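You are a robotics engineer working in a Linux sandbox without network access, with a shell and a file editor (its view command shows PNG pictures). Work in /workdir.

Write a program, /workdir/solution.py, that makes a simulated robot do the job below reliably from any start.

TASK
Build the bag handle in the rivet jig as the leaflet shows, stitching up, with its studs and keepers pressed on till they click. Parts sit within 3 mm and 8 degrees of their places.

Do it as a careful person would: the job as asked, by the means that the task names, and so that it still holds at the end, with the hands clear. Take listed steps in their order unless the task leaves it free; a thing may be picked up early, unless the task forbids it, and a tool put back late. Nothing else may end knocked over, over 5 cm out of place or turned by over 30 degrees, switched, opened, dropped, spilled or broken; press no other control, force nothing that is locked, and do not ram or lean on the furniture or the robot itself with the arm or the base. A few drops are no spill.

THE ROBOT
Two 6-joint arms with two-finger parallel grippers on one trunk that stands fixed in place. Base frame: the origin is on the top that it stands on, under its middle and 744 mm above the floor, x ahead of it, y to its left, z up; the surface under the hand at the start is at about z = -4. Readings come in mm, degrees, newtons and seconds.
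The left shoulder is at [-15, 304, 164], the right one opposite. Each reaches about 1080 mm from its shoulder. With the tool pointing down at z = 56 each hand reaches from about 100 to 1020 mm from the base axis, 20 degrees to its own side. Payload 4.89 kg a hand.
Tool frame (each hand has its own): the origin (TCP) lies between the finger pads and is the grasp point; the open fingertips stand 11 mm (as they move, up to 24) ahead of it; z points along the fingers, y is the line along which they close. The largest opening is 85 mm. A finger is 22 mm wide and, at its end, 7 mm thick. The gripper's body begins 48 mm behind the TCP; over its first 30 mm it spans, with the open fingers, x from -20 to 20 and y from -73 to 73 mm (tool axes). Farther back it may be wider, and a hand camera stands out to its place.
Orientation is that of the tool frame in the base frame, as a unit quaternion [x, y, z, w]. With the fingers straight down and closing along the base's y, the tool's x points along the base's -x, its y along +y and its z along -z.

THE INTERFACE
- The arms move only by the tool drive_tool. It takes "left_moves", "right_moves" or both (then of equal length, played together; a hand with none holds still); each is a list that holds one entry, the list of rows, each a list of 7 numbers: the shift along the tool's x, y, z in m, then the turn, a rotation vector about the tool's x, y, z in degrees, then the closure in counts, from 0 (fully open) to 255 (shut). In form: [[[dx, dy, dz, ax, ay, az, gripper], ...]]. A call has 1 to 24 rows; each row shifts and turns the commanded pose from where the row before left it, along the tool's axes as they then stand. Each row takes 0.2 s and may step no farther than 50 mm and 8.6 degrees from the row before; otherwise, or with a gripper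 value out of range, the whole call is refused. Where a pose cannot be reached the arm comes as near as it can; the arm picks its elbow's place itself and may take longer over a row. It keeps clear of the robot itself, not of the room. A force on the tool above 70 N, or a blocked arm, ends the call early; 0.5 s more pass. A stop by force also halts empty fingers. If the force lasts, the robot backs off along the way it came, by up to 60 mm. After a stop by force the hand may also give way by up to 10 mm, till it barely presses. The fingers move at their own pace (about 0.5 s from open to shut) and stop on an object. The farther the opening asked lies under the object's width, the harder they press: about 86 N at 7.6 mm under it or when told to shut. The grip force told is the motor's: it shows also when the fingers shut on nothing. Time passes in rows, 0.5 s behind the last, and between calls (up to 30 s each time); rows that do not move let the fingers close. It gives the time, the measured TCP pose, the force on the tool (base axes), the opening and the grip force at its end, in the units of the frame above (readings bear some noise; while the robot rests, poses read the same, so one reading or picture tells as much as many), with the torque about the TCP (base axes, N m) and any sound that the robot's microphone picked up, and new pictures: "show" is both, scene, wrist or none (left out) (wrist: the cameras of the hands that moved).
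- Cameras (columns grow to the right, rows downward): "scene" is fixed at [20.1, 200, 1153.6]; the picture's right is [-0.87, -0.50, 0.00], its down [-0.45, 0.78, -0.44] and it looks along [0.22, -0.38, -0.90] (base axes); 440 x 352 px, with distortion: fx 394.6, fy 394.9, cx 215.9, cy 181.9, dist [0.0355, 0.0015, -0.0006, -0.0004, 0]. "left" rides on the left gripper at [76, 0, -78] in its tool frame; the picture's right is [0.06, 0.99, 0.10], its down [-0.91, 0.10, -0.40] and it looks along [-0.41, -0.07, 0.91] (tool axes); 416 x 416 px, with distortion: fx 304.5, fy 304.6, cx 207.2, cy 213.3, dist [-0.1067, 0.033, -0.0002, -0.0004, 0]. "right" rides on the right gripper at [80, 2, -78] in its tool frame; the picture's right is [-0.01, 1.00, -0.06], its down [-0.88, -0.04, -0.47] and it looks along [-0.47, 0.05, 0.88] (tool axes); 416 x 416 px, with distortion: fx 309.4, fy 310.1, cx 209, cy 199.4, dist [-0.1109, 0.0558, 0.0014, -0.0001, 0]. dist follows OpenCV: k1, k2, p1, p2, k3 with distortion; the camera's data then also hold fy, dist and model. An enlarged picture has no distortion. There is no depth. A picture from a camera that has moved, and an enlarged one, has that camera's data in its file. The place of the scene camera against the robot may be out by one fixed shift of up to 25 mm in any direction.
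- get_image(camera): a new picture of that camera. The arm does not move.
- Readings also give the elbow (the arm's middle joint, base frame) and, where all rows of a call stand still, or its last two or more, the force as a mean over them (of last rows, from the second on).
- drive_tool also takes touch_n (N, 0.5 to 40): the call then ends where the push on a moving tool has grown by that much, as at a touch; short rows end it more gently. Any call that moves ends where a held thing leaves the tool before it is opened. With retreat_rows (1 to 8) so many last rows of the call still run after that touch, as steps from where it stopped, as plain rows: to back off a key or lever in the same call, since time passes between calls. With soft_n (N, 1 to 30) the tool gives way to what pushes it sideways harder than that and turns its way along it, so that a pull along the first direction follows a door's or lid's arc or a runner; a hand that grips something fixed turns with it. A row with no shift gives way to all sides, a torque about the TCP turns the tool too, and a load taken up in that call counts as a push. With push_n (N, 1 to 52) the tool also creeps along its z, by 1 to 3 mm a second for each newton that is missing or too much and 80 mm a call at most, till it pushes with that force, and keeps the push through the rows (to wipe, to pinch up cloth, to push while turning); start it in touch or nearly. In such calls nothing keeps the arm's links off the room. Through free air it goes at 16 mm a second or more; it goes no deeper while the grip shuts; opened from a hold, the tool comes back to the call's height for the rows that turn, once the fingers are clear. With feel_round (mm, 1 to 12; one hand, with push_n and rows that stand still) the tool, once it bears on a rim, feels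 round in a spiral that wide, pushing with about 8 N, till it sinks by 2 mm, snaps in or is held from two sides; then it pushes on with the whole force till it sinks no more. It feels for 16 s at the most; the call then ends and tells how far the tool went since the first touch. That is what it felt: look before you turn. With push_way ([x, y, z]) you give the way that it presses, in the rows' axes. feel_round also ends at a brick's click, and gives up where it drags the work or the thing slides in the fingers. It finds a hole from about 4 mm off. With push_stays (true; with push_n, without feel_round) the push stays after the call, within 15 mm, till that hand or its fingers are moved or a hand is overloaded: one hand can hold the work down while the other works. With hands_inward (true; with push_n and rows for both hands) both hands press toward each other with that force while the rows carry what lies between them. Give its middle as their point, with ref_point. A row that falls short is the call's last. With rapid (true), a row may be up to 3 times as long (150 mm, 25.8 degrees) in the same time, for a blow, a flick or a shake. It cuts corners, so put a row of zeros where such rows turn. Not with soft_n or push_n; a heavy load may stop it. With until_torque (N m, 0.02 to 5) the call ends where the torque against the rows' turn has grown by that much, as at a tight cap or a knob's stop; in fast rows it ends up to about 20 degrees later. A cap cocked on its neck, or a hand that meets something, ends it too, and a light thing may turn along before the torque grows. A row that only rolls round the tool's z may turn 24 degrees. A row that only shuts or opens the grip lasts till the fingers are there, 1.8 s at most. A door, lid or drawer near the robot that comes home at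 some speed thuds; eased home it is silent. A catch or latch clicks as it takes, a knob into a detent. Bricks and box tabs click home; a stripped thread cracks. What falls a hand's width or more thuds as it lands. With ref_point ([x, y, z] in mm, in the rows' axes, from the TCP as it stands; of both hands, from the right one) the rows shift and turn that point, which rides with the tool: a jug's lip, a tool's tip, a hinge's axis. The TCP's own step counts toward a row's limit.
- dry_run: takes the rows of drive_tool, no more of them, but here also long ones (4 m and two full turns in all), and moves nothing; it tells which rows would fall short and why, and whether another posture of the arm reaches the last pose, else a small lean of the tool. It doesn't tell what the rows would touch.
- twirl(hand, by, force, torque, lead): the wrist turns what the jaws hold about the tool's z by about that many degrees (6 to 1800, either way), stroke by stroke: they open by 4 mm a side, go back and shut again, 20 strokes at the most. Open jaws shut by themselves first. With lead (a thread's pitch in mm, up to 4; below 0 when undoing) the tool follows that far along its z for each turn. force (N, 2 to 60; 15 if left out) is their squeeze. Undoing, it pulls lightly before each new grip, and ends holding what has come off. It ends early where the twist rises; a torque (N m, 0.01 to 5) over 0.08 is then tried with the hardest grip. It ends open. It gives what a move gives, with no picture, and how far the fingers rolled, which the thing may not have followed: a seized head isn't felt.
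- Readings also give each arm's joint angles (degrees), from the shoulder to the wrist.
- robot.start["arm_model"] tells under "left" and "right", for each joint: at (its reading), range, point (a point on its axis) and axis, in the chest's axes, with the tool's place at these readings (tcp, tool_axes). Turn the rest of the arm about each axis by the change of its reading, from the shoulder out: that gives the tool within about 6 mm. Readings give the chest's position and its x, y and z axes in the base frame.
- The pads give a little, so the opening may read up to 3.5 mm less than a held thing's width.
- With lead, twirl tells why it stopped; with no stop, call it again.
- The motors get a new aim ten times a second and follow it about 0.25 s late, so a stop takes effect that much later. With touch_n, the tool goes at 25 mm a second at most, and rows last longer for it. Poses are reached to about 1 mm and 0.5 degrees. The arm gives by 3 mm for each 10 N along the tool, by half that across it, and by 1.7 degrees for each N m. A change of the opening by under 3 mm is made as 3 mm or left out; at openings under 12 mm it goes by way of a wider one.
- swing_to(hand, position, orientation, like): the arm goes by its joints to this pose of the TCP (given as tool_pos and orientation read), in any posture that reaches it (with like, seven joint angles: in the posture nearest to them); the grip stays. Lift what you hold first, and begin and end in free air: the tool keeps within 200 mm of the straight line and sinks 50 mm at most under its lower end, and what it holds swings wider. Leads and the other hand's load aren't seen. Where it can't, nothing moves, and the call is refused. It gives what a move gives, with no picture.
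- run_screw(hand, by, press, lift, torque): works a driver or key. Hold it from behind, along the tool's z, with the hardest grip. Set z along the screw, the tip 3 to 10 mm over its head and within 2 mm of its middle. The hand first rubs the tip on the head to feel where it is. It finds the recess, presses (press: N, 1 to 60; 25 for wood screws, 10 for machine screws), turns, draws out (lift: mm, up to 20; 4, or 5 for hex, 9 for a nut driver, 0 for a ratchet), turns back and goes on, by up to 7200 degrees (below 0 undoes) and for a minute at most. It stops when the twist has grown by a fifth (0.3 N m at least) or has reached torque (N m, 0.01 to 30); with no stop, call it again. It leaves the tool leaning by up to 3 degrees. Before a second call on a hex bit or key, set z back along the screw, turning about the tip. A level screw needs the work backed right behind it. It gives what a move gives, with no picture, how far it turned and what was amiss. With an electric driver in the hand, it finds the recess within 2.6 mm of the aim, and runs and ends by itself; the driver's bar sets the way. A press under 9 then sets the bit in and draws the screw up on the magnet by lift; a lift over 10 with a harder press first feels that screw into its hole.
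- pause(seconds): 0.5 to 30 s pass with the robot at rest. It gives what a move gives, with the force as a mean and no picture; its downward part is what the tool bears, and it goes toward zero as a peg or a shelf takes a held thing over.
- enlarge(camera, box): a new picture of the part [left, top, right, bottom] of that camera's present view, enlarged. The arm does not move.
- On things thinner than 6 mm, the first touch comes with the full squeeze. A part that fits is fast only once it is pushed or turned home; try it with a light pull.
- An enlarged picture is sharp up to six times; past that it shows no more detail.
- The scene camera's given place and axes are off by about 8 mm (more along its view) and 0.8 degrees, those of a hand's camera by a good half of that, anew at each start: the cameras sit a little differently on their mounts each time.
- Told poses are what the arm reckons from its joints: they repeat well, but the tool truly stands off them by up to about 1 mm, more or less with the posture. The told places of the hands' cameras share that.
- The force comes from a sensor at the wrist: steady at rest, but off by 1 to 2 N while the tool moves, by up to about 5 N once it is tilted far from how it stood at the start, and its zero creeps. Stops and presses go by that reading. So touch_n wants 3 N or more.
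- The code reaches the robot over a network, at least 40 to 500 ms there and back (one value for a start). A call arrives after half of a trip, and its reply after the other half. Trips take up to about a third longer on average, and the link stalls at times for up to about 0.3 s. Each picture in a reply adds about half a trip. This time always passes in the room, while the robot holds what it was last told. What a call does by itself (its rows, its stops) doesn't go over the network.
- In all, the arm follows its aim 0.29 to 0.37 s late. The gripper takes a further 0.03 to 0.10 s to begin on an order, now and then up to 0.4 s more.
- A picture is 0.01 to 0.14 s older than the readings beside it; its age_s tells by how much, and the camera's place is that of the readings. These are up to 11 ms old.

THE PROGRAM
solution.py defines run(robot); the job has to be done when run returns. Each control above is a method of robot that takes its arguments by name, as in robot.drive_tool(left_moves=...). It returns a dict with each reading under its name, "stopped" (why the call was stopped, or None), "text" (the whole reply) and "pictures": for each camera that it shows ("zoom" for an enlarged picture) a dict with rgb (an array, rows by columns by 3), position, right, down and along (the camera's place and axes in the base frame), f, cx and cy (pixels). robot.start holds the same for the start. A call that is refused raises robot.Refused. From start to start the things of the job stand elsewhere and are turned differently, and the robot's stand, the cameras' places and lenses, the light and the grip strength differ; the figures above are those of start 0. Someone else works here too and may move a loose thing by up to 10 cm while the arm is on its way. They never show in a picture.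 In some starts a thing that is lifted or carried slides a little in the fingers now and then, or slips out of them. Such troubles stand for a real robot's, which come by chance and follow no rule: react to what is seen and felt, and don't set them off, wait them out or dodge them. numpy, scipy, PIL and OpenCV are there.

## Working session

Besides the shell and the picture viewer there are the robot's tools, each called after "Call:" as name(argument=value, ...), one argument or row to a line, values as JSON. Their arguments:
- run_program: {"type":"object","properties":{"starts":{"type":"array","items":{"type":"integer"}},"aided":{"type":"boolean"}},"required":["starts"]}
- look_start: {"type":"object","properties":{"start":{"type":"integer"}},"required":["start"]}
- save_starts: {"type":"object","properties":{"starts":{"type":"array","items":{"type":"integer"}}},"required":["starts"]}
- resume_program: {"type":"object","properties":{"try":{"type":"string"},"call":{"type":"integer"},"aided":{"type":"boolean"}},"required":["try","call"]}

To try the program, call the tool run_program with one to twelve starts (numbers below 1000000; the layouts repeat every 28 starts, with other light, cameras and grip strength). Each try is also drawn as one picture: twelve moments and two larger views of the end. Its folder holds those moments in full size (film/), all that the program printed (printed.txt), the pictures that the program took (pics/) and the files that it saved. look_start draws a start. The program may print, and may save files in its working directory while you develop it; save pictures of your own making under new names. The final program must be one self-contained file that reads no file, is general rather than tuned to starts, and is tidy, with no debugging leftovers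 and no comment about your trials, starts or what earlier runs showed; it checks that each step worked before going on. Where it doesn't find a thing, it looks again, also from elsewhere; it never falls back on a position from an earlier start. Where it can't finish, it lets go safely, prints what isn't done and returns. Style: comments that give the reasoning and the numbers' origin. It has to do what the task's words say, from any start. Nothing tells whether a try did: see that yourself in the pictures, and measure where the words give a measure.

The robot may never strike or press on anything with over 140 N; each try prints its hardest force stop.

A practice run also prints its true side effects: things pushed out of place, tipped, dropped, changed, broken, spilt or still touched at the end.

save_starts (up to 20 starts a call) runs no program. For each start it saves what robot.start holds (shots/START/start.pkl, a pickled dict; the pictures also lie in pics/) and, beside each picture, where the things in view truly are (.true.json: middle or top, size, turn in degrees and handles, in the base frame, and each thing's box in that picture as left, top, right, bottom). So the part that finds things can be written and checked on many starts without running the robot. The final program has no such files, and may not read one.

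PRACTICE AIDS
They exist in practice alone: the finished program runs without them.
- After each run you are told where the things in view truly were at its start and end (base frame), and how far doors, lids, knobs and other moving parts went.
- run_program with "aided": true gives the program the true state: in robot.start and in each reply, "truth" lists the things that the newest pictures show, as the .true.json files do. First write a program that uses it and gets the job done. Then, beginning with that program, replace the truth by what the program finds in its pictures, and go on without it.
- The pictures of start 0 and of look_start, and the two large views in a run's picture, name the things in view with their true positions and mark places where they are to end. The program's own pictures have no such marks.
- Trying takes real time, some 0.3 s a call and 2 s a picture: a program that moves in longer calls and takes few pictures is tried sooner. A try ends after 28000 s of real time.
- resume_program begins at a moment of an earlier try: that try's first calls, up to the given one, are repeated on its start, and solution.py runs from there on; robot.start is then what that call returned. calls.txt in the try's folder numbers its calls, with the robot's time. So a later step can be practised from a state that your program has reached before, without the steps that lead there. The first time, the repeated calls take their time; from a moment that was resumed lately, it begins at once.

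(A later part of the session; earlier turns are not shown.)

```bash
cd /workdir && cat src/80_take.py src/90_build.py
```

```text
# ---------------------------------------------------------------------------------------------
# Picking up and setting down
# ---------------------------------------------------------------------------------------------
Grasp = collections.namedtuple("Grasp", "hand grip yaw tilt roll")
APPROACH = 55.0  # the hand waits this far back from a grasp while it looks at the part
FINGER_ROOM = 11.0  # the fingers come down this much wider than the part
RELEASE = 8.0  # and open by this much to let go
SEEN, CLEARLY_SEEN = 0.53, 0.72  # a true fit finds 0.6 to 1 of its edges, a false one about 0.3
STEEP = 16  # a stud or post that was taken with more lean than this is gripped anew


def grasp_pose(part, grasp):
    """The tool pose for a grasp, and the opening with which the fingers get there."""
    grip, level = grasp.grip, turn("z", part.yaw) if part.lie else part.R
    R, width = aim(grasp.yaw, grasp.tilt, grasp.roll), grip.width * part.scale
    lying = part.seen_from(part.p, level)
    point = lying.at(grip.point)
    room = point[2] - lying.foot() - grip.z * part.scale
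    # Tilted pads (22 mm wide) have to hold it nearer their low corner to reach 3 mm past the point.
    sin, cos = abs(R[2, 0]) + 1e-6, -R[2, 2]
    aside = np.clip(grip.shown + np.sign(grasp.tilt) * max(11 - (room - 3 * cos) / sin, 0), -7.5, 7.5)
    past = (room - 11 * sin - aside * R[2, 0]) / cos
    p = part.p + level @ (point - aside * R[:, 0] + (past - fingertip(width)) * R[:, 2])
    R = level @ R
    opening = 2 * np.abs((part.at(np.vstack(part.kind.bodies)) - p) @ R[:, 1]).max() + FINGER_ROOM
    lowest = min(lowest_tip(p, R, width), lowest_tip(p, R, opening))
    return p + max(grasp.hand.jig.table + 0.7 - lowest, 0) * UP, R, opening


def lowest_tip(p, R, opening):
    half = opening / 2 + 7
    return (corners((-11, 11), (-half, half), [fingertip(opening)]) @ R.T + p)[:, 2].min()


def pose_for(held, goal):
    """The tool pose that brings a held part to the goal."""
    R = goal.R @ held.R.T
    return goal.p - R @ held.p, R


def crowding(p, R, opening, neighbours):
    """0 if fingers and hand stay 5 mm off the neighbours; more, the nearer they come."""
    half = opening / 2 + 4
    pads = corners((-8, -3, 3, 8), (-half, half), fingertip(opening) - np.arange(4, 30, 6), [4])
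    balls = np.vstack([pads, np.delete(gripper_balls(round(opening)), (7, 10), 0)])
    balls[:, :3] = balls[:, :3] @ R.T + p
    room = gap(balls, neighbours)
    return 6 * max(5 - room, 0) + 30 * max(-room, 0)


def grasps(hands, part, neighbours, failed):
    """Yields ways to take the part, the easiest first, each with where the other arm should be."""
    per_degree = 3 if part.kind.holes > 1 else 1  # a strip could pivot in a corner grip
    # Leaning sideways sets the pads askew: that is for a part which lies right beside an arm.
    rolls = [0] if part.kind.round and not part.lie else [0, 8, -8, 14, -14]
    leans = sorted((per_degree * abs(tilt) + 4 * abs(roll), tilt, roll)
                   for tilt in range(-40, 41, 8) for roll in rolls)
    found = []
    for effort, tilt, roll in leans:
        while found and found[0][0] < effort:
            yield found.pop(0)[1:]
        for hand, grip in itertools.product(hands, part.kind.lies[part.lie]):
            for yaw in () if grip.tilt and effort else grip.yaws:
                grasp = Grasp(hand, grip, yaw, grip.tilt + tilt, roll)
                p, R, opening = grasp_pose(part, grasp)
                cost, rest = hand.trouble([(p, R), (p - APPROACH * R[:, 2], R)], opening)
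                if cost < np.inf:
                    cost += effort + grip.bother + crowding(p, R, opening, neighbours)
                    cost += 50 * sum(apart(p, old_p) < 25 and angle_between(R, old_R) < 15
                                     for old_p, old_R in failed)
                    found.append((cost, grasp, rest))
        found.sort(key=lambda option: option[0])
    yield from (option[1:] for option in found)


def fit_as_expected(view, part):
    """The fit of a part that lies the way it was sighted, some millimetres from that place."""
    strip = part.kind.holes > 1
    turns = range(-3, 4) if strip else [0] if part.kind.round and not part.lie else range(-15, 16, 3)
    level = turn("z", part.yaw)
    seed = view.search([part.turned(turn("z", angle) @ part.R) for angle in turns],
                       level.T[:2], (45, 6) if strip else (9, 9))[0]
    return view.refine(seed, level, (9, 9, 3 if part.kind.holes else 0.3, 0.05, 0.05,
                                     9 if len(turns) > 1 else 0.05))


def fit_as_stray(view, part, levels):
    """The best fits of a part that may have been moved or have fallen, and lie on any face."""
    kind = part.kind
    if kind.holes > 1:
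        ways = itertools.product(range(-4, 5, 2), range(-12, 13, 4))
    elif kind.holes:
        ways = itertools.product(np.r_[-24:25:8, 156:205:8], (-20, -10, 0, 10, 20))
    else:
        ways = [(yaw, lie) for lie in kind.lies for yaw in (
            range(0, 360, 15) if lie % 180 else [0] if kind.round else range(-90, 90, 12))]
    poses = [part.turned(turn("z", part.yaw + yaw) @ turn("y", lie)) for yaw, lie in ways]
    seeds = view.search([pose.moved((level - pose.foot()) * UP) for pose in poses for level in levels],
                        turn("z", part.yaw).T[:2], (45 if kind.holes > 1 else 20, 20))
    if not kind.holes:  # give each face its chance
        seeds = [seed for lie in kind.lies
                 for seed in [seed for seed in seeds if seed.lie == lie][:32 // len(kind.lies)]]

    def fitted(seed):
        rolled = 8 if seed.name == "stud" and seed.lie else 1
        doubt, fit = (9, 9, 3, 3, 4, 9) if kind.holes else (9, 9, 0.6, 1, rolled, 9), seed
        for _ in range(4):  # the seeds are coarse, and each round moves them by a millimetre or so
            fit = view.refine(fit, turn("z", seed.yaw), doubt, prior=seed)
        return fit

    return map(fitted, seeds[:12 if kind.holes else 32])


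def inspect(hand, part, stock, stray):
    """The part as a close-up of its sighting shows it."""
    def judged(fit):
        fit.trust -= stock.oddness(fit)
        # The steel jig has pockets and guides of much the same outlines as the brass parts.
        steel = fit.name in ("post", "keeper") and hand.jig.covers(fit.p) and not view.brassy(fit)
        if steel or not (fit.kind.holes > 1 or view.picture.shows(fit.middle(), 15)):
            fit.trust = 0.0
        # A stud's sides mirror the table and may not show. The surer signs are the rims of its
        # base, which make up a third of its edges, or else the glint on its dome.
        if fit.name == "stud" and view.facing(fit) < -SHOWS_RIMS:
            fit.trust += fit.trust - 2 / 3
        elif fit.name == "stud":
            fit.trust += 0.1 * (not fit.lie) - 0.2 * (not view.glinting(fit))
        return fit

    view = Edges(keep("hover", hand.zoom(part.box(22 if stray else 14)), part=(part.name, part.p, part.R, part.scale), stray=stray, built=[(b.name, b.p, b.R, b.scale) for b in stock.built.values()]), part)
    found = judged(fit_as_expected(view, part))
    first = found.trust
    if stray or found.trust < CLEARLY_SEEN:
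        # Among so many poses one is bound to fit a little better by chance.
        found = max(found, *map(judged, fit_as_stray(view, part, stock.levels(part))),
                    key=lambda fit: fit.trust + 0.06 * (fit is found) + 0.15 * (not (stray or fit.lie)))
    LOG[-1]["fit"] = (found.name, found.p, found.R, found.scale, found.trust)
    note("inspect", len(LOG) - 1, part.name, found.p, found.p - part.p, "yaw", wrap(found.yaw - part.yaw), "slant", found.slant, "trust", first, found.trust, "stray" * stray)
    return found


def look_in_hand(hand):
    """Update the held part's pose from a picture: it may have slid or pivoted in the pads."""
    part = hand.held.moved(hand.p, hand.R)
    view = Edges(keep("held", hand.zoom(part.box(8)), part=(part.name, part.p, part.R, part.scale)), part)
    askew = 0.3 + 40 * abs(hand.held.R[1, 2])  # the pads may have pulled it square
    found = view.refine(part, hand.R, (1, 1, 0.5, askew, 1.5 if part.kind.holes else 0.4, 0.5))
    first = found.trust
    if found.trust < CLEARLY_SEEN:
        pivot = hand.p + (fingertip(hand.opening) - 3) * hand.R[:, 2]
        swung = [part.seen_from(pivot, hand.R).moved(pivot, hand.R @ turn("y", angle))
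                 for angle in range(-15, 16, 3)]
        slid = [view.refine(seed, hand.R, (3, 1, 1.5, askew, 5, 0.5), prior=part)
                for seed in view.search(swung, hand.R.T[::2], (7, 3))[:5]]
        found = max(found, *slid, key=lambda fit: fit.trust + 0.08 * (fit is found))
    LOG[-1]["fit"] = (found.name, found.p, found.R, found.scale, found.trust)
    found = found.seen_from(hand.p, hand.R)
    note("held", len(LOG) - 1, found.p, found.p - hand.held.p, Rotation.from_matrix(found.R @ hand.held.R.T).as_rotvec(degrees=True), "trust", first, found.trust, "w", hand.opening)
    if found.trust > SEEN:
        hand.hold(found)


def let_go(hand):
    hand.hold(None)
    hand.squeeze(hand.opening + RELEASE)
    hand.back_off(24, pace=7)


class Picker:
    """Takes loose parts from the table, and puts them back."""

    def __init__(self, place, stock):
        self.place, self.stock = place, stock
        self.hand = place.left  # the hand that last went for a part
        self.vacated = []  # parts as they lay before they were taken: these places are free
        self.failed = []  # tool poses at which a grasp came to nothing

    def hover(self, part, goals):
        """Bring a hand over the part, for a grasp that also suits one of the goals, or return None."""
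        for grasp, rest in itertools.islice(
                grasps(self.place.hands, part, self.stock.neighbours(part), self.failed), 80):
            hand, (p, R, opening) = grasp.hand, grasp_pose(part, grasp)
            suits = self.regrips(part, grasp) or any(
                hand.trouble([pose_for(part.seen_from(p, R), goal)])[0] < 40 for goal in goals)
            # At 34 mm the camera sees past the fingers.
            if suits and hand.other.park(rest) \
                    and hand.travel(p - APPROACH * R[:, 2], R, max(opening, 34), then=[(p, R)]):
                note("hover", part.name, round(part.trust, 2), part.p, hand.name, grasp.grip.point[0], grasp.grip.width, grasp.grip.shown, tuple(map(int, grasp[2:])), "t", hand.reply["t"])
                self.hand = hand
                return grasp
        note("no grasp", part.name, part.p)
        return None

    def regrips(self, part, grasp):
        """Whether a part taken like this is first set down where there is room to take it better."""
        askew = abs(grasp.tilt) > STEEP or grasp.roll
        return not grasp.grip.final or askew and not part.kind.holes and any(
            apart(free.p, part.p) > 60 and not free.kind.holes for free in self.vacated)

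    def examine(self, sighting, goals):
        """The sighted part, seen from close by, and a grasp for it; None for what there is not."""
        part, stray = sighting, sighting in self.stock.strays
        for _ in range(4):  # a part that lies otherwise than sighted needs another grasp
            grasp = self.hover(part, goals)
            if grasp is None:
                return part, None
            expected, part = part, inspect(grasp.hand, part, self.stock, stray)
            if part.trust < SEEN:
                break
            if np.linalg.norm(part.p - expected.p) < 15 and angle_between(part.R, expected.R) < 20 \
                    and grasp.hand.feasible([grasp_pose(part, grasp)[:2]]):
                return part, grasp
            stray |= bool(part.lie)
        return None, None

    def find(self, name, goals):
        """A part of this kind and a grasp, with that hand right over it."""
        out_of_reach = []
        for _ in range(25):
            sighting = self.stock.best(name)
            part, grasp = self.examine(sighting, goals)
            if grasp:
                self.stock.sightings += out_of_reach  # they may yet suit another seat
                return part, grasp
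            if part:
                out_of_reach.append(sighting)
                continue
            self.stock.refuted.append(sighting)
            if sighting.trust > 0.6 and sighting not in self.stock.strays:
                self.stock.look_round(sighting)  # someone may have moved it
        raise Failed(f"no {KINDS[name].title} was found within reach")

    def grip(self, part, grasp):
        """Close on the part and lift it."""
        hand, width = grasp.hand, grasp.grip.width * part.scale
        p, R, opening = grasp_pose(part, grasp)
        self.failed.append((p, R))
        touched = (hand.drive([(p - 18 * R[:, 2], R)], 5, opening, rest=1, touch_n=8)
                   or hand.drive([(p, R)], 5, touch_n=6))
        if touched: note("  bumped", hand.p - p, hand.force)
        if np.linalg.norm(hand.p - p) > 3.8:  # a touch near the end is the ground under the part
            if touched:
                half = hand.opening / 2 + 4
                tips = corners([0], (-half, half), [fingertip(hand.opening) + 4]) @ R.T + hand.p
                self.stock.in_the_way.append(np.c_[tips, (6, 6)])
            raise Mishap(part, "could not be got between the fingers")
        # A light grip, of about 25 N: a harder one would squeeze a thin post out of the fingertips.
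        hand.squeeze(width - min(3, 0.35 * width))
        held = part.seen_from(hand.p, hand.R)
        note("  grip", hand.p - p, "w", hand.opening - width, hand.reply[hand.name + "_grip_force"], hand.force, held.p)
        if not hand.gripping or abs(hand.opening - width) > (2 if grasp.grip.final else 4):
            raise Mishap(part, "was not gripped as planned")
        self.failed.pop()
        hand.hold(held.moved((0, -held.at(grasp.grip.point)[1], 0)))  # closing centres it
        hand.rise(8, pace=4)
        hand.drive([(p + 40 * UP - 27 * R[:, 2], R)], shift=20)

    def take(self, name, goals):
        """Pick up a part of this kind, the right way up. Returns the hand that holds it."""
        for turn_ in range(10):
            part, grasp = self.find(name, goals)
            self.stock.forget(part)
            self.grip(part, grasp)
            if not (part.lie or grasp.hand.jig.covers(part.box(), 10).any()):
                self.vacated.append(part)
            if grasp.grip.final and turn_ or not self.regrips(part, grasp):
                return grasp.hand
            # Righted to within 10 degrees, a part drops onto its foot, and from less of a height.
            righted = min(grasp.tilt + part.slant - 10, RIGHTING[1])
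            self.set_down(aim(0, righted) if grasp.grip.tilt else grasp.hand.R)
        raise Failed(f"the {KINDS[name].title} could not be stood upright")

    def set_down(self, lean):
        """Put the held part where a part lay before, the hand turned from `lean` about the vertical."""
        hand, held = self.hand, self.hand.held
        neighbours, options = self.stock.neighbours(), []
        for free in self.vacated:
            if free.kind.holes != held.kind.holes or flat_gap(free.balls(), neighbours) < 5:
                continue
            for yaw in free.yaw + np.array(ALONG if held.kind.holes else ANY_YAW):
                R = turn("z", yaw) @ lean
                load = held.moved(np.zeros(3), R)
                p = at_height(free.middle() - load.middle(),
                              free.foot() - min(load.foot(), lowest_tip(0, R, hand.opening)))
                cost, rest = hand.trouble([(p, R), (p + APPROACH * UP, R)])
                # Near the jig both hands reach it from all sides, if nothing lies close by.
                cost += crowding(p, R, 45, neighbours) + apart(free.p, hand.jig.middle) / 20
                cost += max(80 - flat_gap(free.balls(), np.vstack([neighbours, MAST[:2]])), 0) / 3
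                options.append((cost, rest, p, R))
        for cost, rest, p, R in sorted(options, key=lambda option: option[0])[:30]:
            if cost < np.inf and hand.other.park(rest) \
                    and hand.travel(p + APPROACH * UP, R, then=[(p, R)]):
                break
        hand.drive([(at_height(hand.p, hand.jig.table + 10), hand.R)], 3, touch_n=4)
        part = held.moved(hand.p, hand.R)
        note("set down", part.name, part.p, part.slant, len(options), hand.reply["t"])
        let_go(hand)
        self.stock.expect(part)
        self.stock.focus_on(part.p, 80)


# ---------------------------------------------------------------------------------------------
# Building
# ---------------------------------------------------------------------------------------------
KIT = {"post": 5, "beige": 1, "black": 1, "core": 1, "tab": 2, "stud": 5, "keeper": 2}
OVER_POSTS = 34.0  # a part is brought over the bar this high: the posts stand 16 mm above it
# A part that has found its seat stops less than this above it (a stud or keeper rests on its
# catch, 1.5 mm high); one that has missed the post stops 4 mm high or more.
FOUND_SEAT = 3.5
PRESSES = (12, 22, 32, 42, 50, 52)  # N: a push fit takes up to 49
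# Where a part ends on the jig, from how far above that it is let down slowly, and its possible turns.
Seat = collections.namedtuple("Seat", "name along up lead yaws")


def seats(bottom, top):
    """The leaflet's steps."""
    return ([Seat("post", x, -POCKET_DEPTH, 7, ANY_YAW) for x in POCKETS]
            + [Seat(bottom, 0, 0, 22, ALONG), Seat("core", 0, LEATHER, 18, ALONG),
               Seat("tab", POCKETS[0], LEATHER, 18, (180,)), Seat("tab", POCKETS[4], LEATHER, 18, (0,)),
               Seat(top, 0, 2 * LEATHER, 15, ALONG)]
            + [Seat("stud", x, 3 * LEATHER, 11, ANY_YAW) for x in POCKETS]
            + [Seat("keeper", x, 3 * LEATHER - 9, 13, ALONG) for x in (-87.5, 87.5)])


def seated(jig, seat):
    """The poses in which the part may sit."""
    return [Part(seat.name, jig.at((seat.along, 0, seat.up)), turn("z", jig.yaw + yaw), jig.scale)
            for yaw in seat.yaws]


def carry(hand, seat):
    """Bring the held part over its seat. Returns the pose in which it is to sit."""
    options, over = [], (OVER_POSTS - seat.up) * UP
    for goal in seated(hand.jig, seat):
        p, R = pose_for(hand.held, goal)
        cost, rest = hand.trouble([(p, R), (p + over, R)])
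        options.append((cost + crowding(p, R, hand.opening + RELEASE, hand.jig.guides()), goal, rest))
    for cost, goal, rest in sorted(options, key=lambda option: option[0]):
        p, R = pose_for(hand.held, goal)
        if cost < np.inf and hand.other.park(rest) and hand.travel(p + over, R, then=[(p, R)]):
            return goal
    raise Mishap(hand.held, "cannot be brought to the jig in this grip")


def lower(hand, seat, goal):
    """Let the held part down into its seat, feeling for it if need be."""
    for radius in (2, 3, 4):
        look_in_hand(hand)
        p, R = pose_for(hand.held, goal)
        if not hand.drive([(p + seat.lead * UP, R)], 5, rest=1, touch_n=8):
            hand.drive([(p - UP, R)], 1.5, touch_n=5)
        note("PLACE", seat.name, hand.p - p, hand.force)
        # A pocket is too shallow to tell by height alone whether the post is in it.
        if seat.name == "post" or FOUND_SEAT - 0.5 < hand.p[2] - p[2] < seat.lead:
            hand.press(8, rows=1, feel_round=radius)
            note("  felt", hand.p - p, hand.force)
        if hand.p[2] - p[2] < FOUND_SEAT and (hand.snapped or apart(hand.p, p) < radius + 2.5):
            return
        hand.rise(seat.lead, pace=5)
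        hand.drive([(p + (OVER_POSTS - seat.up) * UP, R)], 5)
    raise Mishap(goal, "does not go into its seat")


def press_till_click(hand):
    """Press no harder than it takes."""
    for force in PRESSES:
        hand.press(force, rows=6)
        note("  press", force, hand.p, hand.force)
        if hand.snapped:
            break


def press_in_grip(hand, goal):
    """Press a keeper home. In the hardest grip it stays square till it latches."""
    hand.squeeze(hand.opening - 9)
    p, R = pose_for(hand.held, goal)
    # It latches within 3 mm of its place on the top strip, which has 1.5 mm of play either way.
    for shift in (0, -2.5, 2.5, 0):
        hand.drive([(hand.p + 4 * UP, R), (p + 5 * UP + shift * goal.R[:, 0], R)], 2, rest=1)
        hand.drive([(hand.p - 6 * UP, R)], 1.5, touch_n=5)
        press_till_click(hand)
        if hand.snapped:
            break


def press_with_fingertips(hand, goal):
    """Press home a stud or keeper that rests on its catch."""
    top = goal.at((0, 0, goal.bounds()[1][2])) + fingertip(0) * UP
    R = aim(bearing(-hand.R[:, 0]))
    hand.drive([(top + 14 * UP, R)])
    hand.squeeze(0)
    touched = hand.drive([(top - 4 * UP, R)], 1.5, touch_n=4)
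    note("  top", hand.p - top, hand.force)
    if touched and hand.p[2] - top[2] < 6:
        press_till_click(hand)
    hand.rise(25, pace=10)


def sits(hand, seat):
    """Whether a picture, from one side or another, shows the part in its seat."""
    goal, facing = seated(hand.jig, seat)[0], bearing(-hand.R[:, 0])
    for yaws in ((0, 30, -30), (180, 150, 210), (90, -90, 60, -60)):
        if not hand.go_to_any(((goal.p + HOVER * UP, aim(facing + yaw)) for yaw in yaws), TIGHT, 45):
            hand.drive([(at_height(hand.p, goal.p[2] + HOVER), hand.R)], opening=45, rest=1)
        view = Edges(keep("check", hand.zoom(goal.box(8)), part=(goal.name, goal.p, goal.R, goal.scale)), goal)
        lean = 5 if seat.name == "post" else 0.3
        found = view.refine(view.search([goal], goal.R.T[:2], (3, 3))[0], goal.R,
                            (3, 3, 0.7, lean, lean, 2))
        LOG[-1]["fit"] = (found.name, found.p, found.R, found.scale, found.trust)
        note("check", len(LOG) - 1, seat.name, (found.p - goal.p) @ goal.R, "turn", angle_between(found.R, goal.R), found.slant, "trust", found.trust)
        # A post with one side up on its pocket's rim leans by 9 degrees. Of leather on the jig,
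        # the edges on the shady side may not show.
        shown = (found.trust > SEEN and found.slant < 5.5 and view.brassy(found)
                 if seat.name == "post" else found.trust > 0.4)
        if shown and apart(found.p, goal.p) < 2.2:
            if seat.name == "black" and not view.stitched(found):
                raise Failed("the stitched strip lies with its stitching down")
            return True
    return False


class Builder:
    """Works through the leaflet's steps, beginning a step again when something goes wrong."""

    def __init__(self, place, order):
        self.stock = Stock(place)
        self.picker = Picker(place, self.stock)
        self.steps = seats(*order)

    def to_do(self):
        return [seat for seat in self.steps if seat not in self.stock.built]

    def check_posts(self):
        """Something that fell or was fetched from the jig may have knocked a post over."""
        hand = self.picker.hand.other
        hand.other.park()
        fallen = [self.stock.built.pop(seat) for seat in list(self.stock.built) if not sits(hand, seat)]
        for post in fallen:
            self.stock.expect(post)
        if fallen:
            raise Mishap(fallen[0], "no longer stands in its pocket")

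    def fit(self, seat):
        hand = self.picker.take(seat.name, seated(self.stock.jig, seat))
        look_in_hand(hand)
        if self.stock.upset and seat == self.steps[len(POCKETS)]:
            self.check_posts()
        goal = carry(hand, seat)
        hand.snapped = False
        try:
            lower(hand, seat, goal)
            if seat.name == "keeper" and not hand.snapped:
                press_in_grip(hand, goal)
        except Mishap:
            if not hand.snapped or hand.held:  # else it left the fingers by snapping on
                raise
        let_go(hand)
        if seat.name == "stud" or seat.name == "keeper" and not hand.snapped:
            press_with_fingertips(hand, goal)
        if seat.name in ("stud", "keeper"):
            hand.rise(20)
            if not hand.snapped:
                raise Mishap(goal, "did not click on")
        elif not sits(hand, seat):
            raise Mishap(goal, "is not seen in its seat")
        self.stock.built[seat] = goal

    def recover(self, part):
        """Get the hand free after a mishap, and see where the part has got to."""
        hand = self.picker.hand
        if hand.held:
            try:
                return self.picker.set_down(hand.held.R.T)
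            except Mishap as mishap:
                part = mishap.part
        if hand.opening < WIDE_OPEN - RELEASE:
            let_go(hand)
        self.stock.look_round(part)
        self.stock.expect(part)

    def build(self):
        self.stock.survey(KIT)
        mishaps = collections.Counter()
        while self.to_do():
            seat = self.to_do()[0]
            try:
                self.fit(seat)
            except Mishap as mishap:
                note("MISHAP", mishap, self.picker.hand.p, self.picker.hand.reply["t"])
                print(f"Trying again: {mishap}.")
                mishaps[seat] += 1
                self.recover(mishap.part)
                if mishaps[seat] > 8:
                    raise Failed(mishap) from None
```

```bash
cd /workdir && cat src/60_cell.py src/70_find.py
```

```text
# ---------------------------------------------------------------------------------------------
# Getting to know the workplace
# ---------------------------------------------------------------------------------------------
TOLD_TABLE = -4.0  # the table's height to within 10 mm, until it has been measured
TABLE = np.array([[-110.0, -770.0], [780.0, 740.0]])  # corners of the area to be searched
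OVERHANG = 70.0  # the arms may pass the table's sides by this much; walls and shelves stand off more
HOVER = 85.0  # with the TCP this high over a thing, the hand camera looks right at it


def cube(middle, half, height=0.0):
    return middle + corners((-half, half), (-half, half), (0, height))


def in_sight(place, points, balls, spare=8.0):
    """Which of the points can be seen from `place` past the balls."""
    rays = points - place
    length = np.linalg.norm(rays, axis=1, keepdims=True)
    centres = balls[:, :3] - place
    along = (rays / length @ centres.T)
    across = (centres ** 2).sum(1) - along ** 2
    return ~((along > 0) & (along < length) & (across < (balls[:, 3] + spare) ** 2)).any(1)


class Workplace:
    """Both hands and what they have learnt about the leaflet and the jig."""

    def __init__(self, robot):
        self.left, self.right = self.hands = Hand(robot, "left"), Hand(robot, "right")
        self.left.other, self.right.other = self.right, self.left
        self.table, self.scale = TOLD_TABLE, 1.0
        self.leaflet = None
        self.borders = np.zeros((0, 4))  # of the table, as planes that face inward

    def table_view(self, picture, z, grain=2.0):
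        """A top view of the table, in which the robot and the leaflet count as unseen."""
        frame = picture.on_level(corners(*[(0, len(picture.rgb))] * 2), z)[:, :2].clip(*TABLE)
        low, high = frame.min(0), frame.max(0)
        view = TopView(picture, at_height((low + high) / 2, z), (high - low) / 2 + 10, grain)
        coarse = view.points[::4, ::4]
        free = self.unhidden(picture, coarse.reshape(-1, 3), picture.hand.other.now)
        free = np.kron(free.reshape(coarse.shape[:2]), np.ones((4, 4), bool))
        view.seen &= free[:view.seen.shape[0], :view.seen.shape[1]]
        return view

    def on_table(self, points, margin):
        return (points @ self.borders[:, :3].T + self.borders[:, 3] > margin).all(1)

    def unhidden(self, picture, points, other_arm):
        hand = picture.hand
        own = hand.posture(picture.tool_p, picture.tool_R)
        balls = np.vstack([own.inner, own.middle, other_arm.body, MAST])
        free = picture.shows(points) & self.on_table(points, 5)
        free[free] = in_sight(picture.pose()[0], points[free], balls)
        screen = np.float32(picture.cover([self.leaflet]) | picture.fingers())
        return free & (picture.sample(screen, picture.project(points)) == 0)

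    def side_border(self, picture, outward):
        """The plane at which the table's wood ends, or the picture does, in a direction."""
        start = at_height(picture.tool_p, self.table) - 100 * outward
        view = TopView(picture, start + 250 * outward, (250, 200), 5, bearing(outward))
        view.seen &= self.unhidden(picture, view.points.reshape(-1, 3),
                                   picture.hand.other.now).reshape(view.seen.shape)
        warmth = view.colours[..., 1]
        wood = view.seen & (warmth > np.median(warmth[:24][view.seen[:24]]) - 0.15)
        wooden = wood.sum(1) > 0.25 * view.seen.sum(1) + 3
        # Strips that lie on the table make gaps too, but none of 60 mm.
        beyond = ndimage.binary_opening(~np.r_[wooden, [False] * 12], np.ones(12))
        reach = start @ outward + view.grain * beyond.argmax()
        foot = ARM_FOOT * (1, picture.hand.sign, 1) @ outward + 75  # that stands on the table
        note("border", picture.hand.name, reach, foot)
        return [*-outward, max(reach, foot)]

    def fence(self, sheet, sides):
        """Make obstacles of the leaflet and of the room round the table, to which it is square."""
        self.leaflet = leaflet_corners(sheet, self.table)
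        back = heading(sheet[2])
        self.borders = np.array([[*-back, back @ self.leaflet[-1]]])  # a wall is right behind it
        self.borders = np.vstack([self.borders, *(
            self.side_border(side, heading(sheet[2] + 90 * side.hand.sign)) for side in sides)])
        walls = self.borders + np.outer((0, OVERHANG, OVERHANG), (0, 0, 0, 1))
        for hand in self.hands:
            hand.fence([ConvexHull(self.leaflet).equations, *walls[:, None]])
            note("rests", [round(r.numbers[0]) for r in hand.rests])

    def read_leaflet(self):
        """Find the leaflet and the table's sides. Returns the long strips from the bottom up."""
        for hand in self.hands:
            hand.rise(max(OVER_LEAFLET - hand.p[2], 0))
        if not (self.right.park() and self.left.park()):
            raise Failed("the arms find no way to their rests")
        sides = [keep("side", hand.snap()) for hand in self.hands]
        hand = self.left
        guesses = corners(range(380, 660, 14), range(-330, 340, 15), range(-21, 22, 7),
                          range(380, 480, 25))
        for y, yaw in ((20, 0), (150, 20), (-100, -20), (20, 0)):
            R = aim(yaw, 24)
            if not hand.go_to_any((hand.camera_at((x, y, 460), R), R) for x in (180, 240, 300)):
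                continue
            sheet, fit = match_sheet(keep("leaflet", hand.snap()), self.table, guesses)
            if fit < 0.75:  # a true match correlates with about 0.95
                continue
            self.fence(sheet, sides)
            # Face it squarely, with the fingers swung up out of the way of its top row.
            place = at_height(sheet, 380) - 250 * heading(sheet[2])
            hand.go_to_any((hand.camera_at(place, R), R)
                           for R in (aim(sheet[2], tilt) for tilt in (38, 32)))
            picture = keep("sheet", hand.zoom(self.leaflet[:4]))
            sheet, fit = match_sheet(picture, self.table, sheet + corners(*[(-8, 0, 8)] * 2, [0], [0]))
            order = read_order(picture, sheet, self.table) if fit > 0.75 else None
            note("leaflet", sheet, fit, order)
            if order:
                return order
        raise Failed("the leaflet could not be read")

    def find_jig(self):
        """The jig to within about 10 mm, from its blue plate."""
        hand = self.left
        places = [(310, 0), (310, 200), (310, -150), (220, 0), (420, 0)]
        for _ in range(8):
            place = at_height(places.pop(0), 440) if places else None
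            if place is None or not hand.go_to_any(
                    (hand.camera_at(place, R), R) for R in (aim(yaw, -22) for yaw in (0, -90, -45))):
                continue
            plate = find_plate(self.table_view(keep("jig", hand.snap()), self.table + PLATE_TOP))
            note("plate", plate)
            if plate and 0.87 < plate.length / PLATE[0] < 1.14 and plate.whole:
                return Jig([*plate.middle[:2], self.table + BAR_TOP, plate.yaw % 180,
                            plate.length / PLATE[0]])
            if plate and apart(plate.middle, place) > 25:
                places.insert(0, plate.middle)
        raise Failed("the jig was not found")

    def calibrate(self, hand, rough):
        """Find how the hand's camera truly sits, and the jig, from views of the empty pockets.

        Turning the hand about its own axis shows the camera's offset across it, tilting it the
        offset along it, and near and far views its angles.
        """
        hand.other.park()
        hand.jig, sightings = rough, []
        ahead = bearing(rough.middle - ARM_FOOT * (1, hand.sign, 1)) + 15 * hand.sign
        views = [(0, 0, 0, 190), (0, 0, -22, 80), (0, 0, 25, 80), (0, 0, 0, 45),
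                 (0, 120, 0, HOVER), (0, 0, 0, HOVER), (0, -120, 0, HOVER),
                 (-100, -30, 0, HOVER), (100, -30, 0, HOVER)]
        spare_views = [(0, 60, 15, 120), (0, -60, -15, 120), (50, 90, 0, 60), (-50, -90, 0, 60)]
        for count, (along, yaw, tilt, distance) in enumerate(views + spare_views, 1):
            target = hand.jig.at((along * hand.sign, 0, 0))
            turns = [aim(ahead + hand.sign * yaw + more, tilt) for more in (0, -25, 25, -50, 50)]
            if hand.go_to_any(((target - distance * R[:, 2], R) for R in turns), opening=WIDE_OPEN):
                near = np.abs(POCKETS - along * hand.sign) < (130 if count == 1 else 60)
                picture = keep("calib", hand.zoom(np.vstack([cube(p, 16) for p in hand.jig.pockets()[near]])))
                sightings += find_pockets(picture, hand.jig, 14 if count < 7 else 8)
            if len(sightings) >= 3:
                hand.camera_error, hand.jig, misses = adjust(sightings, rough)
                good = {id(sighting[0]) for sighting, miss in zip(sightings, misses) if miss < 0.6}
                if count >= len(views) and len(good) >= len(views) - 1:
                    break
        else:
            raise Failed(f"the {hand.name} camera could not be calibrated on the jig's pockets")
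        note("calib", hand.name, count, len(sightings), hand.camera_error, hand.jig.numbers, round(hand.jig.scale, 4), "miss", np.mean(misses), np.max(misses), "r", np.median(RINGS) / hand.jig.scale)
        self.table, self.scale = hand.jig.table, hand.jig.scale


# ---------------------------------------------------------------------------------------------
# Keeping track of the loose parts
# ---------------------------------------------------------------------------------------------
REST_HEIGHT = 18.0  # of the rests on which the leather lies, to about 2 mm
POST_HEIGHT = 16.0  # above the bar


def overlap(one, other):
    return flat_gap(one.balls(), other.balls()) < -3


def on_robot(point):
    """Whether a place is on the feet of the arms or the mast, whose bolts pass for small parts."""
    return (apart(point, (0, 0)) < 65 or point[0] < 10
            or np.abs(np.abs(point[:2]) - ARM_FOOT[:2]).max() < 92)


class Stock:
    """Where loose parts have been sighted, and how often each bit of the table has been seen."""

    def __init__(self, place):
        self.place, self.jig = place, place.left.jig
        self.sightings, self.refuted = [], []
        self.built = {}  # the parts that are in place, by their seats
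        self.in_the_way = [self.jig.balls()]
        self.upset = False  # once something has gone wrong, parts may also lie on the jig
        self.strays = set()  # the sightings made since then: these parts may lie on any face
        self.missing = None  # the part that last went astray, as it was last known
        cells = corners(*(np.arange(low, high, 30) for low, high in TABLE.T), [place.table])
        self.cells = cells[place.on_table(cells, 20)]
        self.dice = np.random.default_rng(0)
        self.focus_on(self.jig.middle, 650)

    # -- what is known to be there

    def slabs(self):
        """The corners of the jig's plate and bar and of the leather on it, from the bottom up."""
        return self.jig.slabs() + [part.box() for part in self.built.values() if part.kind.holes]

    def ground(self, points):
        """The height of the table, the jig or the handle under each point."""
        heights = np.full(len(points), self.jig.table)
        for slab in self.slabs():
            start, sides = slab[0, :2], slab[[2, 4], :2] - slab[0, :2]
            within = (np.asarray(points)[:, :2] - start) @ np.linalg.inv(sides)
            heights[((within > 0) & (within < 1)).all(1)] = slab[:, 2].max()
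        return heights

    def levels(self, part):
        """The heights at which a part that was sighted here might rest."""
        around = part.middle() + corners(*[range(-24, 25, 8)] * 2, [0])
        levels = {part.foot(), *self.ground(np.vstack([around, part.balls()[:, :3]]))}
        levels.add(self.jig.table + PLATE_TOP)  # the boards of the rests are about as thick
        if part.kind.holes:
            levels.add(self.jig.table + REST_HEIGHT)
            if self.jig.covers(part.balls()[:, :3]).any():
                levels.add(self.jig.middle[2] + POST_HEIGHT)
        levels = sorted(levels)
        return [level for level, lower in zip(levels, [-np.inf] + levels) if level > lower + 1.5]

    def oddness(self, part):
        """1 if a loose part cannot lie like this, in the air or inside something; 0 if it well may."""
        ground = self.ground(np.vstack([part.middle(), part.box(), part.balls()[:, :3]]))
        solid = [other.middle() for other in self.built.values()
                 if other.name == part.name or other.name == "stud" and not part.kind.holes]
        solid += [box.mean(0) for box in self.jig.fittings() if not part.kind.holes]
        # The rests, the posts and the arms' base plates are not counted as ground.
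        raised = part.foot() - ground.max() - REST_HEIGHT * bool(part.kind.holes)
        if raised > 9 or part.middle()[2] + 4 < ground[0] \
                or any(apart(middle, part.middle()) < 7 for middle in solid):
            return 1.0
        return 0.12 * (raised > 3 or part.foot() + 3 < ground[0] and not part.kind.holes)

    def neighbours(self, of=None):
        """Balls round the things that the fingers must miss when they go for a part."""
        loose = [part for name in KINDS for trust, part in self.likely(name)
                 if trust > 0.5 and not (of and overlap(of, part))]
        return np.vstack(self.in_the_way + [part.balls() for part in (*loose, *self.built.values())])

    # -- sightings

    def paint_out_jig(self, view):
        """Give the jig and the handle the table's colour, so that only what lies on them shows."""
        def under(*bodies):
            return view.lay(np.float32(view.picture.cover(bodies))) > 0.5

        built = self.built.values()
        covered = under(*self.jig.fittings(), *(part.box() for part in built if not part.kind.holes),
                        *(part.at(RING) for part in built if part.name == "tab"))
        foreign = np.zeros_like(covered)
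        for slab in reversed(self.slabs()):
            top = under(slab[1::2]) & view.seen & ~ndimage.binary_dilation(covered)
            if self.upset and top.any():
                # Shade only darkens a face; a thing on it is brighter or of another tint.
                change = view.colours - np.median(view.colours[top], 0)
                foreign |= top & ((change[..., 0] > 0.4) | (np.abs(change[..., 1:]).max(2) > 0.22))
            covered |= under(slab)
        foreign = ndimage.binary_dilation(ndimage.binary_opening(foreign, np.ones((3, 3))))
        view.colours[ndimage.binary_dilation(covered, iterations=2) & ~foreign] = wood_colour(view)

    def scan(self, picture):
        """Note the parts that a picture shows."""
        place = self.place
        for spot, foot, grain in ((spot_leather, REST_HEIGHT, 3.0), (spot_metal, 0, 1.5)):
            view = place.table_view(picture, place.table + max(foot + 3, 7), grain)
            if view.seen.sum() > 400:
                self.paint_out_jig(view)
                for name, middle, yaw, trust in spot(view, place.scale):
                    level = max(place.table + foot, *self.ground([middle]))
                    self.add(Part(name, at_height(middle, level), turn("z", yaw), place.scale, trust))

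    def add(self, part):
        """Note a sighting, with a trust that allows for where such a part is to be expected."""
        def twin(other):
            return other.name == part.name and overlap(other, part)

        if self.missing and self.missing.name == part.name:  # a fallen part is harder to spot
            part.trust **= 1 - 0.5 * math.exp(-(apart(part.p, self.missing.p) / 150) ** 2)
        if part.trust < 0.15:
            return
        part.trust *= 0.5 ** (sum(map(twin, self.refuted)) + 1.5 * on_robot(part.p))
        twins = list(filter(twin, self.sightings))
        if part.trust >= max([other.trust for other in twins] + [0.1]):
            self.sightings = [other for other in self.sightings if other not in twins] + [part]
            if self.upset and self.strays.issuperset(twins):
                self.strays.add(part)

    def expect(self, part):
        """Note where a part should have come to rest. It is the next of its kind to be taken."""
        settled = part.turned(turn("z", part.yaw) @ turn("y", part.lie))
        ground = self.ground([settled.middle()])[0] + REST_HEIGHT * bool(part.kind.holes)
        settled = settled.moved(min(ground - settled.foot(), 0) * UP)
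        settled.trust = 1.0
        self.sightings.append(settled)
        self.strays.add(settled)

    def forget(self, part):
        """Strike out what was sighted at a part's place, but not the parts that lie on or under it."""
        self.sightings = [other for other in self.sightings if not overlap(other, part)
                          or bool(other.kind.holes) != bool(part.kind.holes) and other.trust > 0.7]

    def likely(self, name):
        """Sightings of one kind as (trust, part), the likeliest first."""
        leather = [part for part in self.sightings if part.kind.holes and part.trust > 0.6]
        rated = []
        for part in self.sightings:
            if part.name == name:
                # Rails, rings and holes pass for small parts, and a piece of the core for a tab.
                doubtful = any(other.kind.holes > part.kind.holes
                               and flat_gap(other.balls(), part.balls()) < 8 for other in leather)
                rated.append((part.trust * (0.5 if doubtful else 1), part))
        return sorted(rated, key=lambda pair: -pair[0])

    # -- searching

    def focus_on(self, point, spread):
        """Begin a new search, which starts within `spread` of the point and widens as it goes on."""
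        self.focus, self.spread, self.least_trust = point, spread, 0.6
        self.looks = np.zeros(len(self.cells))

    def look(self):
        """Scan the picture that shows most of what has been seen least round the focus."""
        place, views = self.place, []
        x, y, _ = (self.cells - self.focus).T
        worth = 0.15 ** self.looks * np.exp(-(x / min(self.spread, 330)) ** 2 - (y / self.spread) ** 2)
        wanted = worth > worth.max() / 30
        cells, worth = self.cells[wanted], worth[wanted]
        farthest = min(200 + self.spread, 440)
        self.spread, self.least_trust = min(1.4 * self.spread, 650), 0.88 * self.least_trust
        for cell in self.dice.choice(cells, 90, p=worth / worth.sum()):
            for hand in place.hands:
                R = aim(self.dice.uniform(-180, 180), self.dice.triangular(-24, -24, 5))
                sight = self.dice.uniform(0.8, 1) * farthest * R @ hand.camera_axes[:, 2]
                p, rest = hand.camera_at(cell - sight, R), hand.other.rests[0]
                if hand.clearance(hand.posture(p, R), rest) > ROOMY + 10 and p[0] > 50:
                    shown = place.unhidden(hand.preview(p, R), cells, rest)
                    busy = np.linalg.norm(hand.other.p - rest.p) < 20
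                    views.append((worth[shown].sum() * (1.3 if busy else 1), hand, rest, p, R))
        for _, hand, rest, p, R in sorted(views, key=lambda view: -view[0])[:8]:
            if hand.other.park(rest) and hand.travel(p, R, WIDE_OPEN):
                picture = keep("survey", hand.snap(), built=[(b.name, b.p, b.R, b.scale) for b in self.built.values()])
                self.scan(picture)
                # A part at the edge of the view may be missed, so that counts as less of a look.
                self.looks += np.mean([place.unhidden(picture, self.cells + shift, hand.other.now)
                                       for shift in corners((-16, 16), (-16, 16), [10])], 0) ** 3
                note("view", len(LOG) - 1, hand.name, p, (self.looks < 1).sum(), "t", hand.reply["t"])
                break
        self.looks[wanted] += 0.15  # or places that no camera can see would be tried for ever

    def look_round(self, part):
        """Look for a part that has gone astray."""
        self.upset, self.missing = True, part
        self.focus_on(part.middle(), 80 + np.ptp(part.box(), axis=0).max() / 2)
        self.look()
        self.look()

    def survey(self, wanted):
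        """Look round until the wanted numbers of parts have been sighted well."""
        for _ in range(9):
            if all(sum(trust > 0.7 for trust, _ in self.likely(name)) >= count
                   for name, count in wanted.items()):
                break
            self.look()
        self.least_trust = 0.45

    def best(self, name):
        """Take the likeliest sighting of a kind off the list; for a poor one, look on first."""
        for _ in range(22):
            trust, part = (self.likely(name) + [(0, None)])[0]
            if trust > self.least_trust:
                self.sightings.remove(part)
                return part
            self.look()
        raise Failed(f"no {KINDS[name].title} was found")
```

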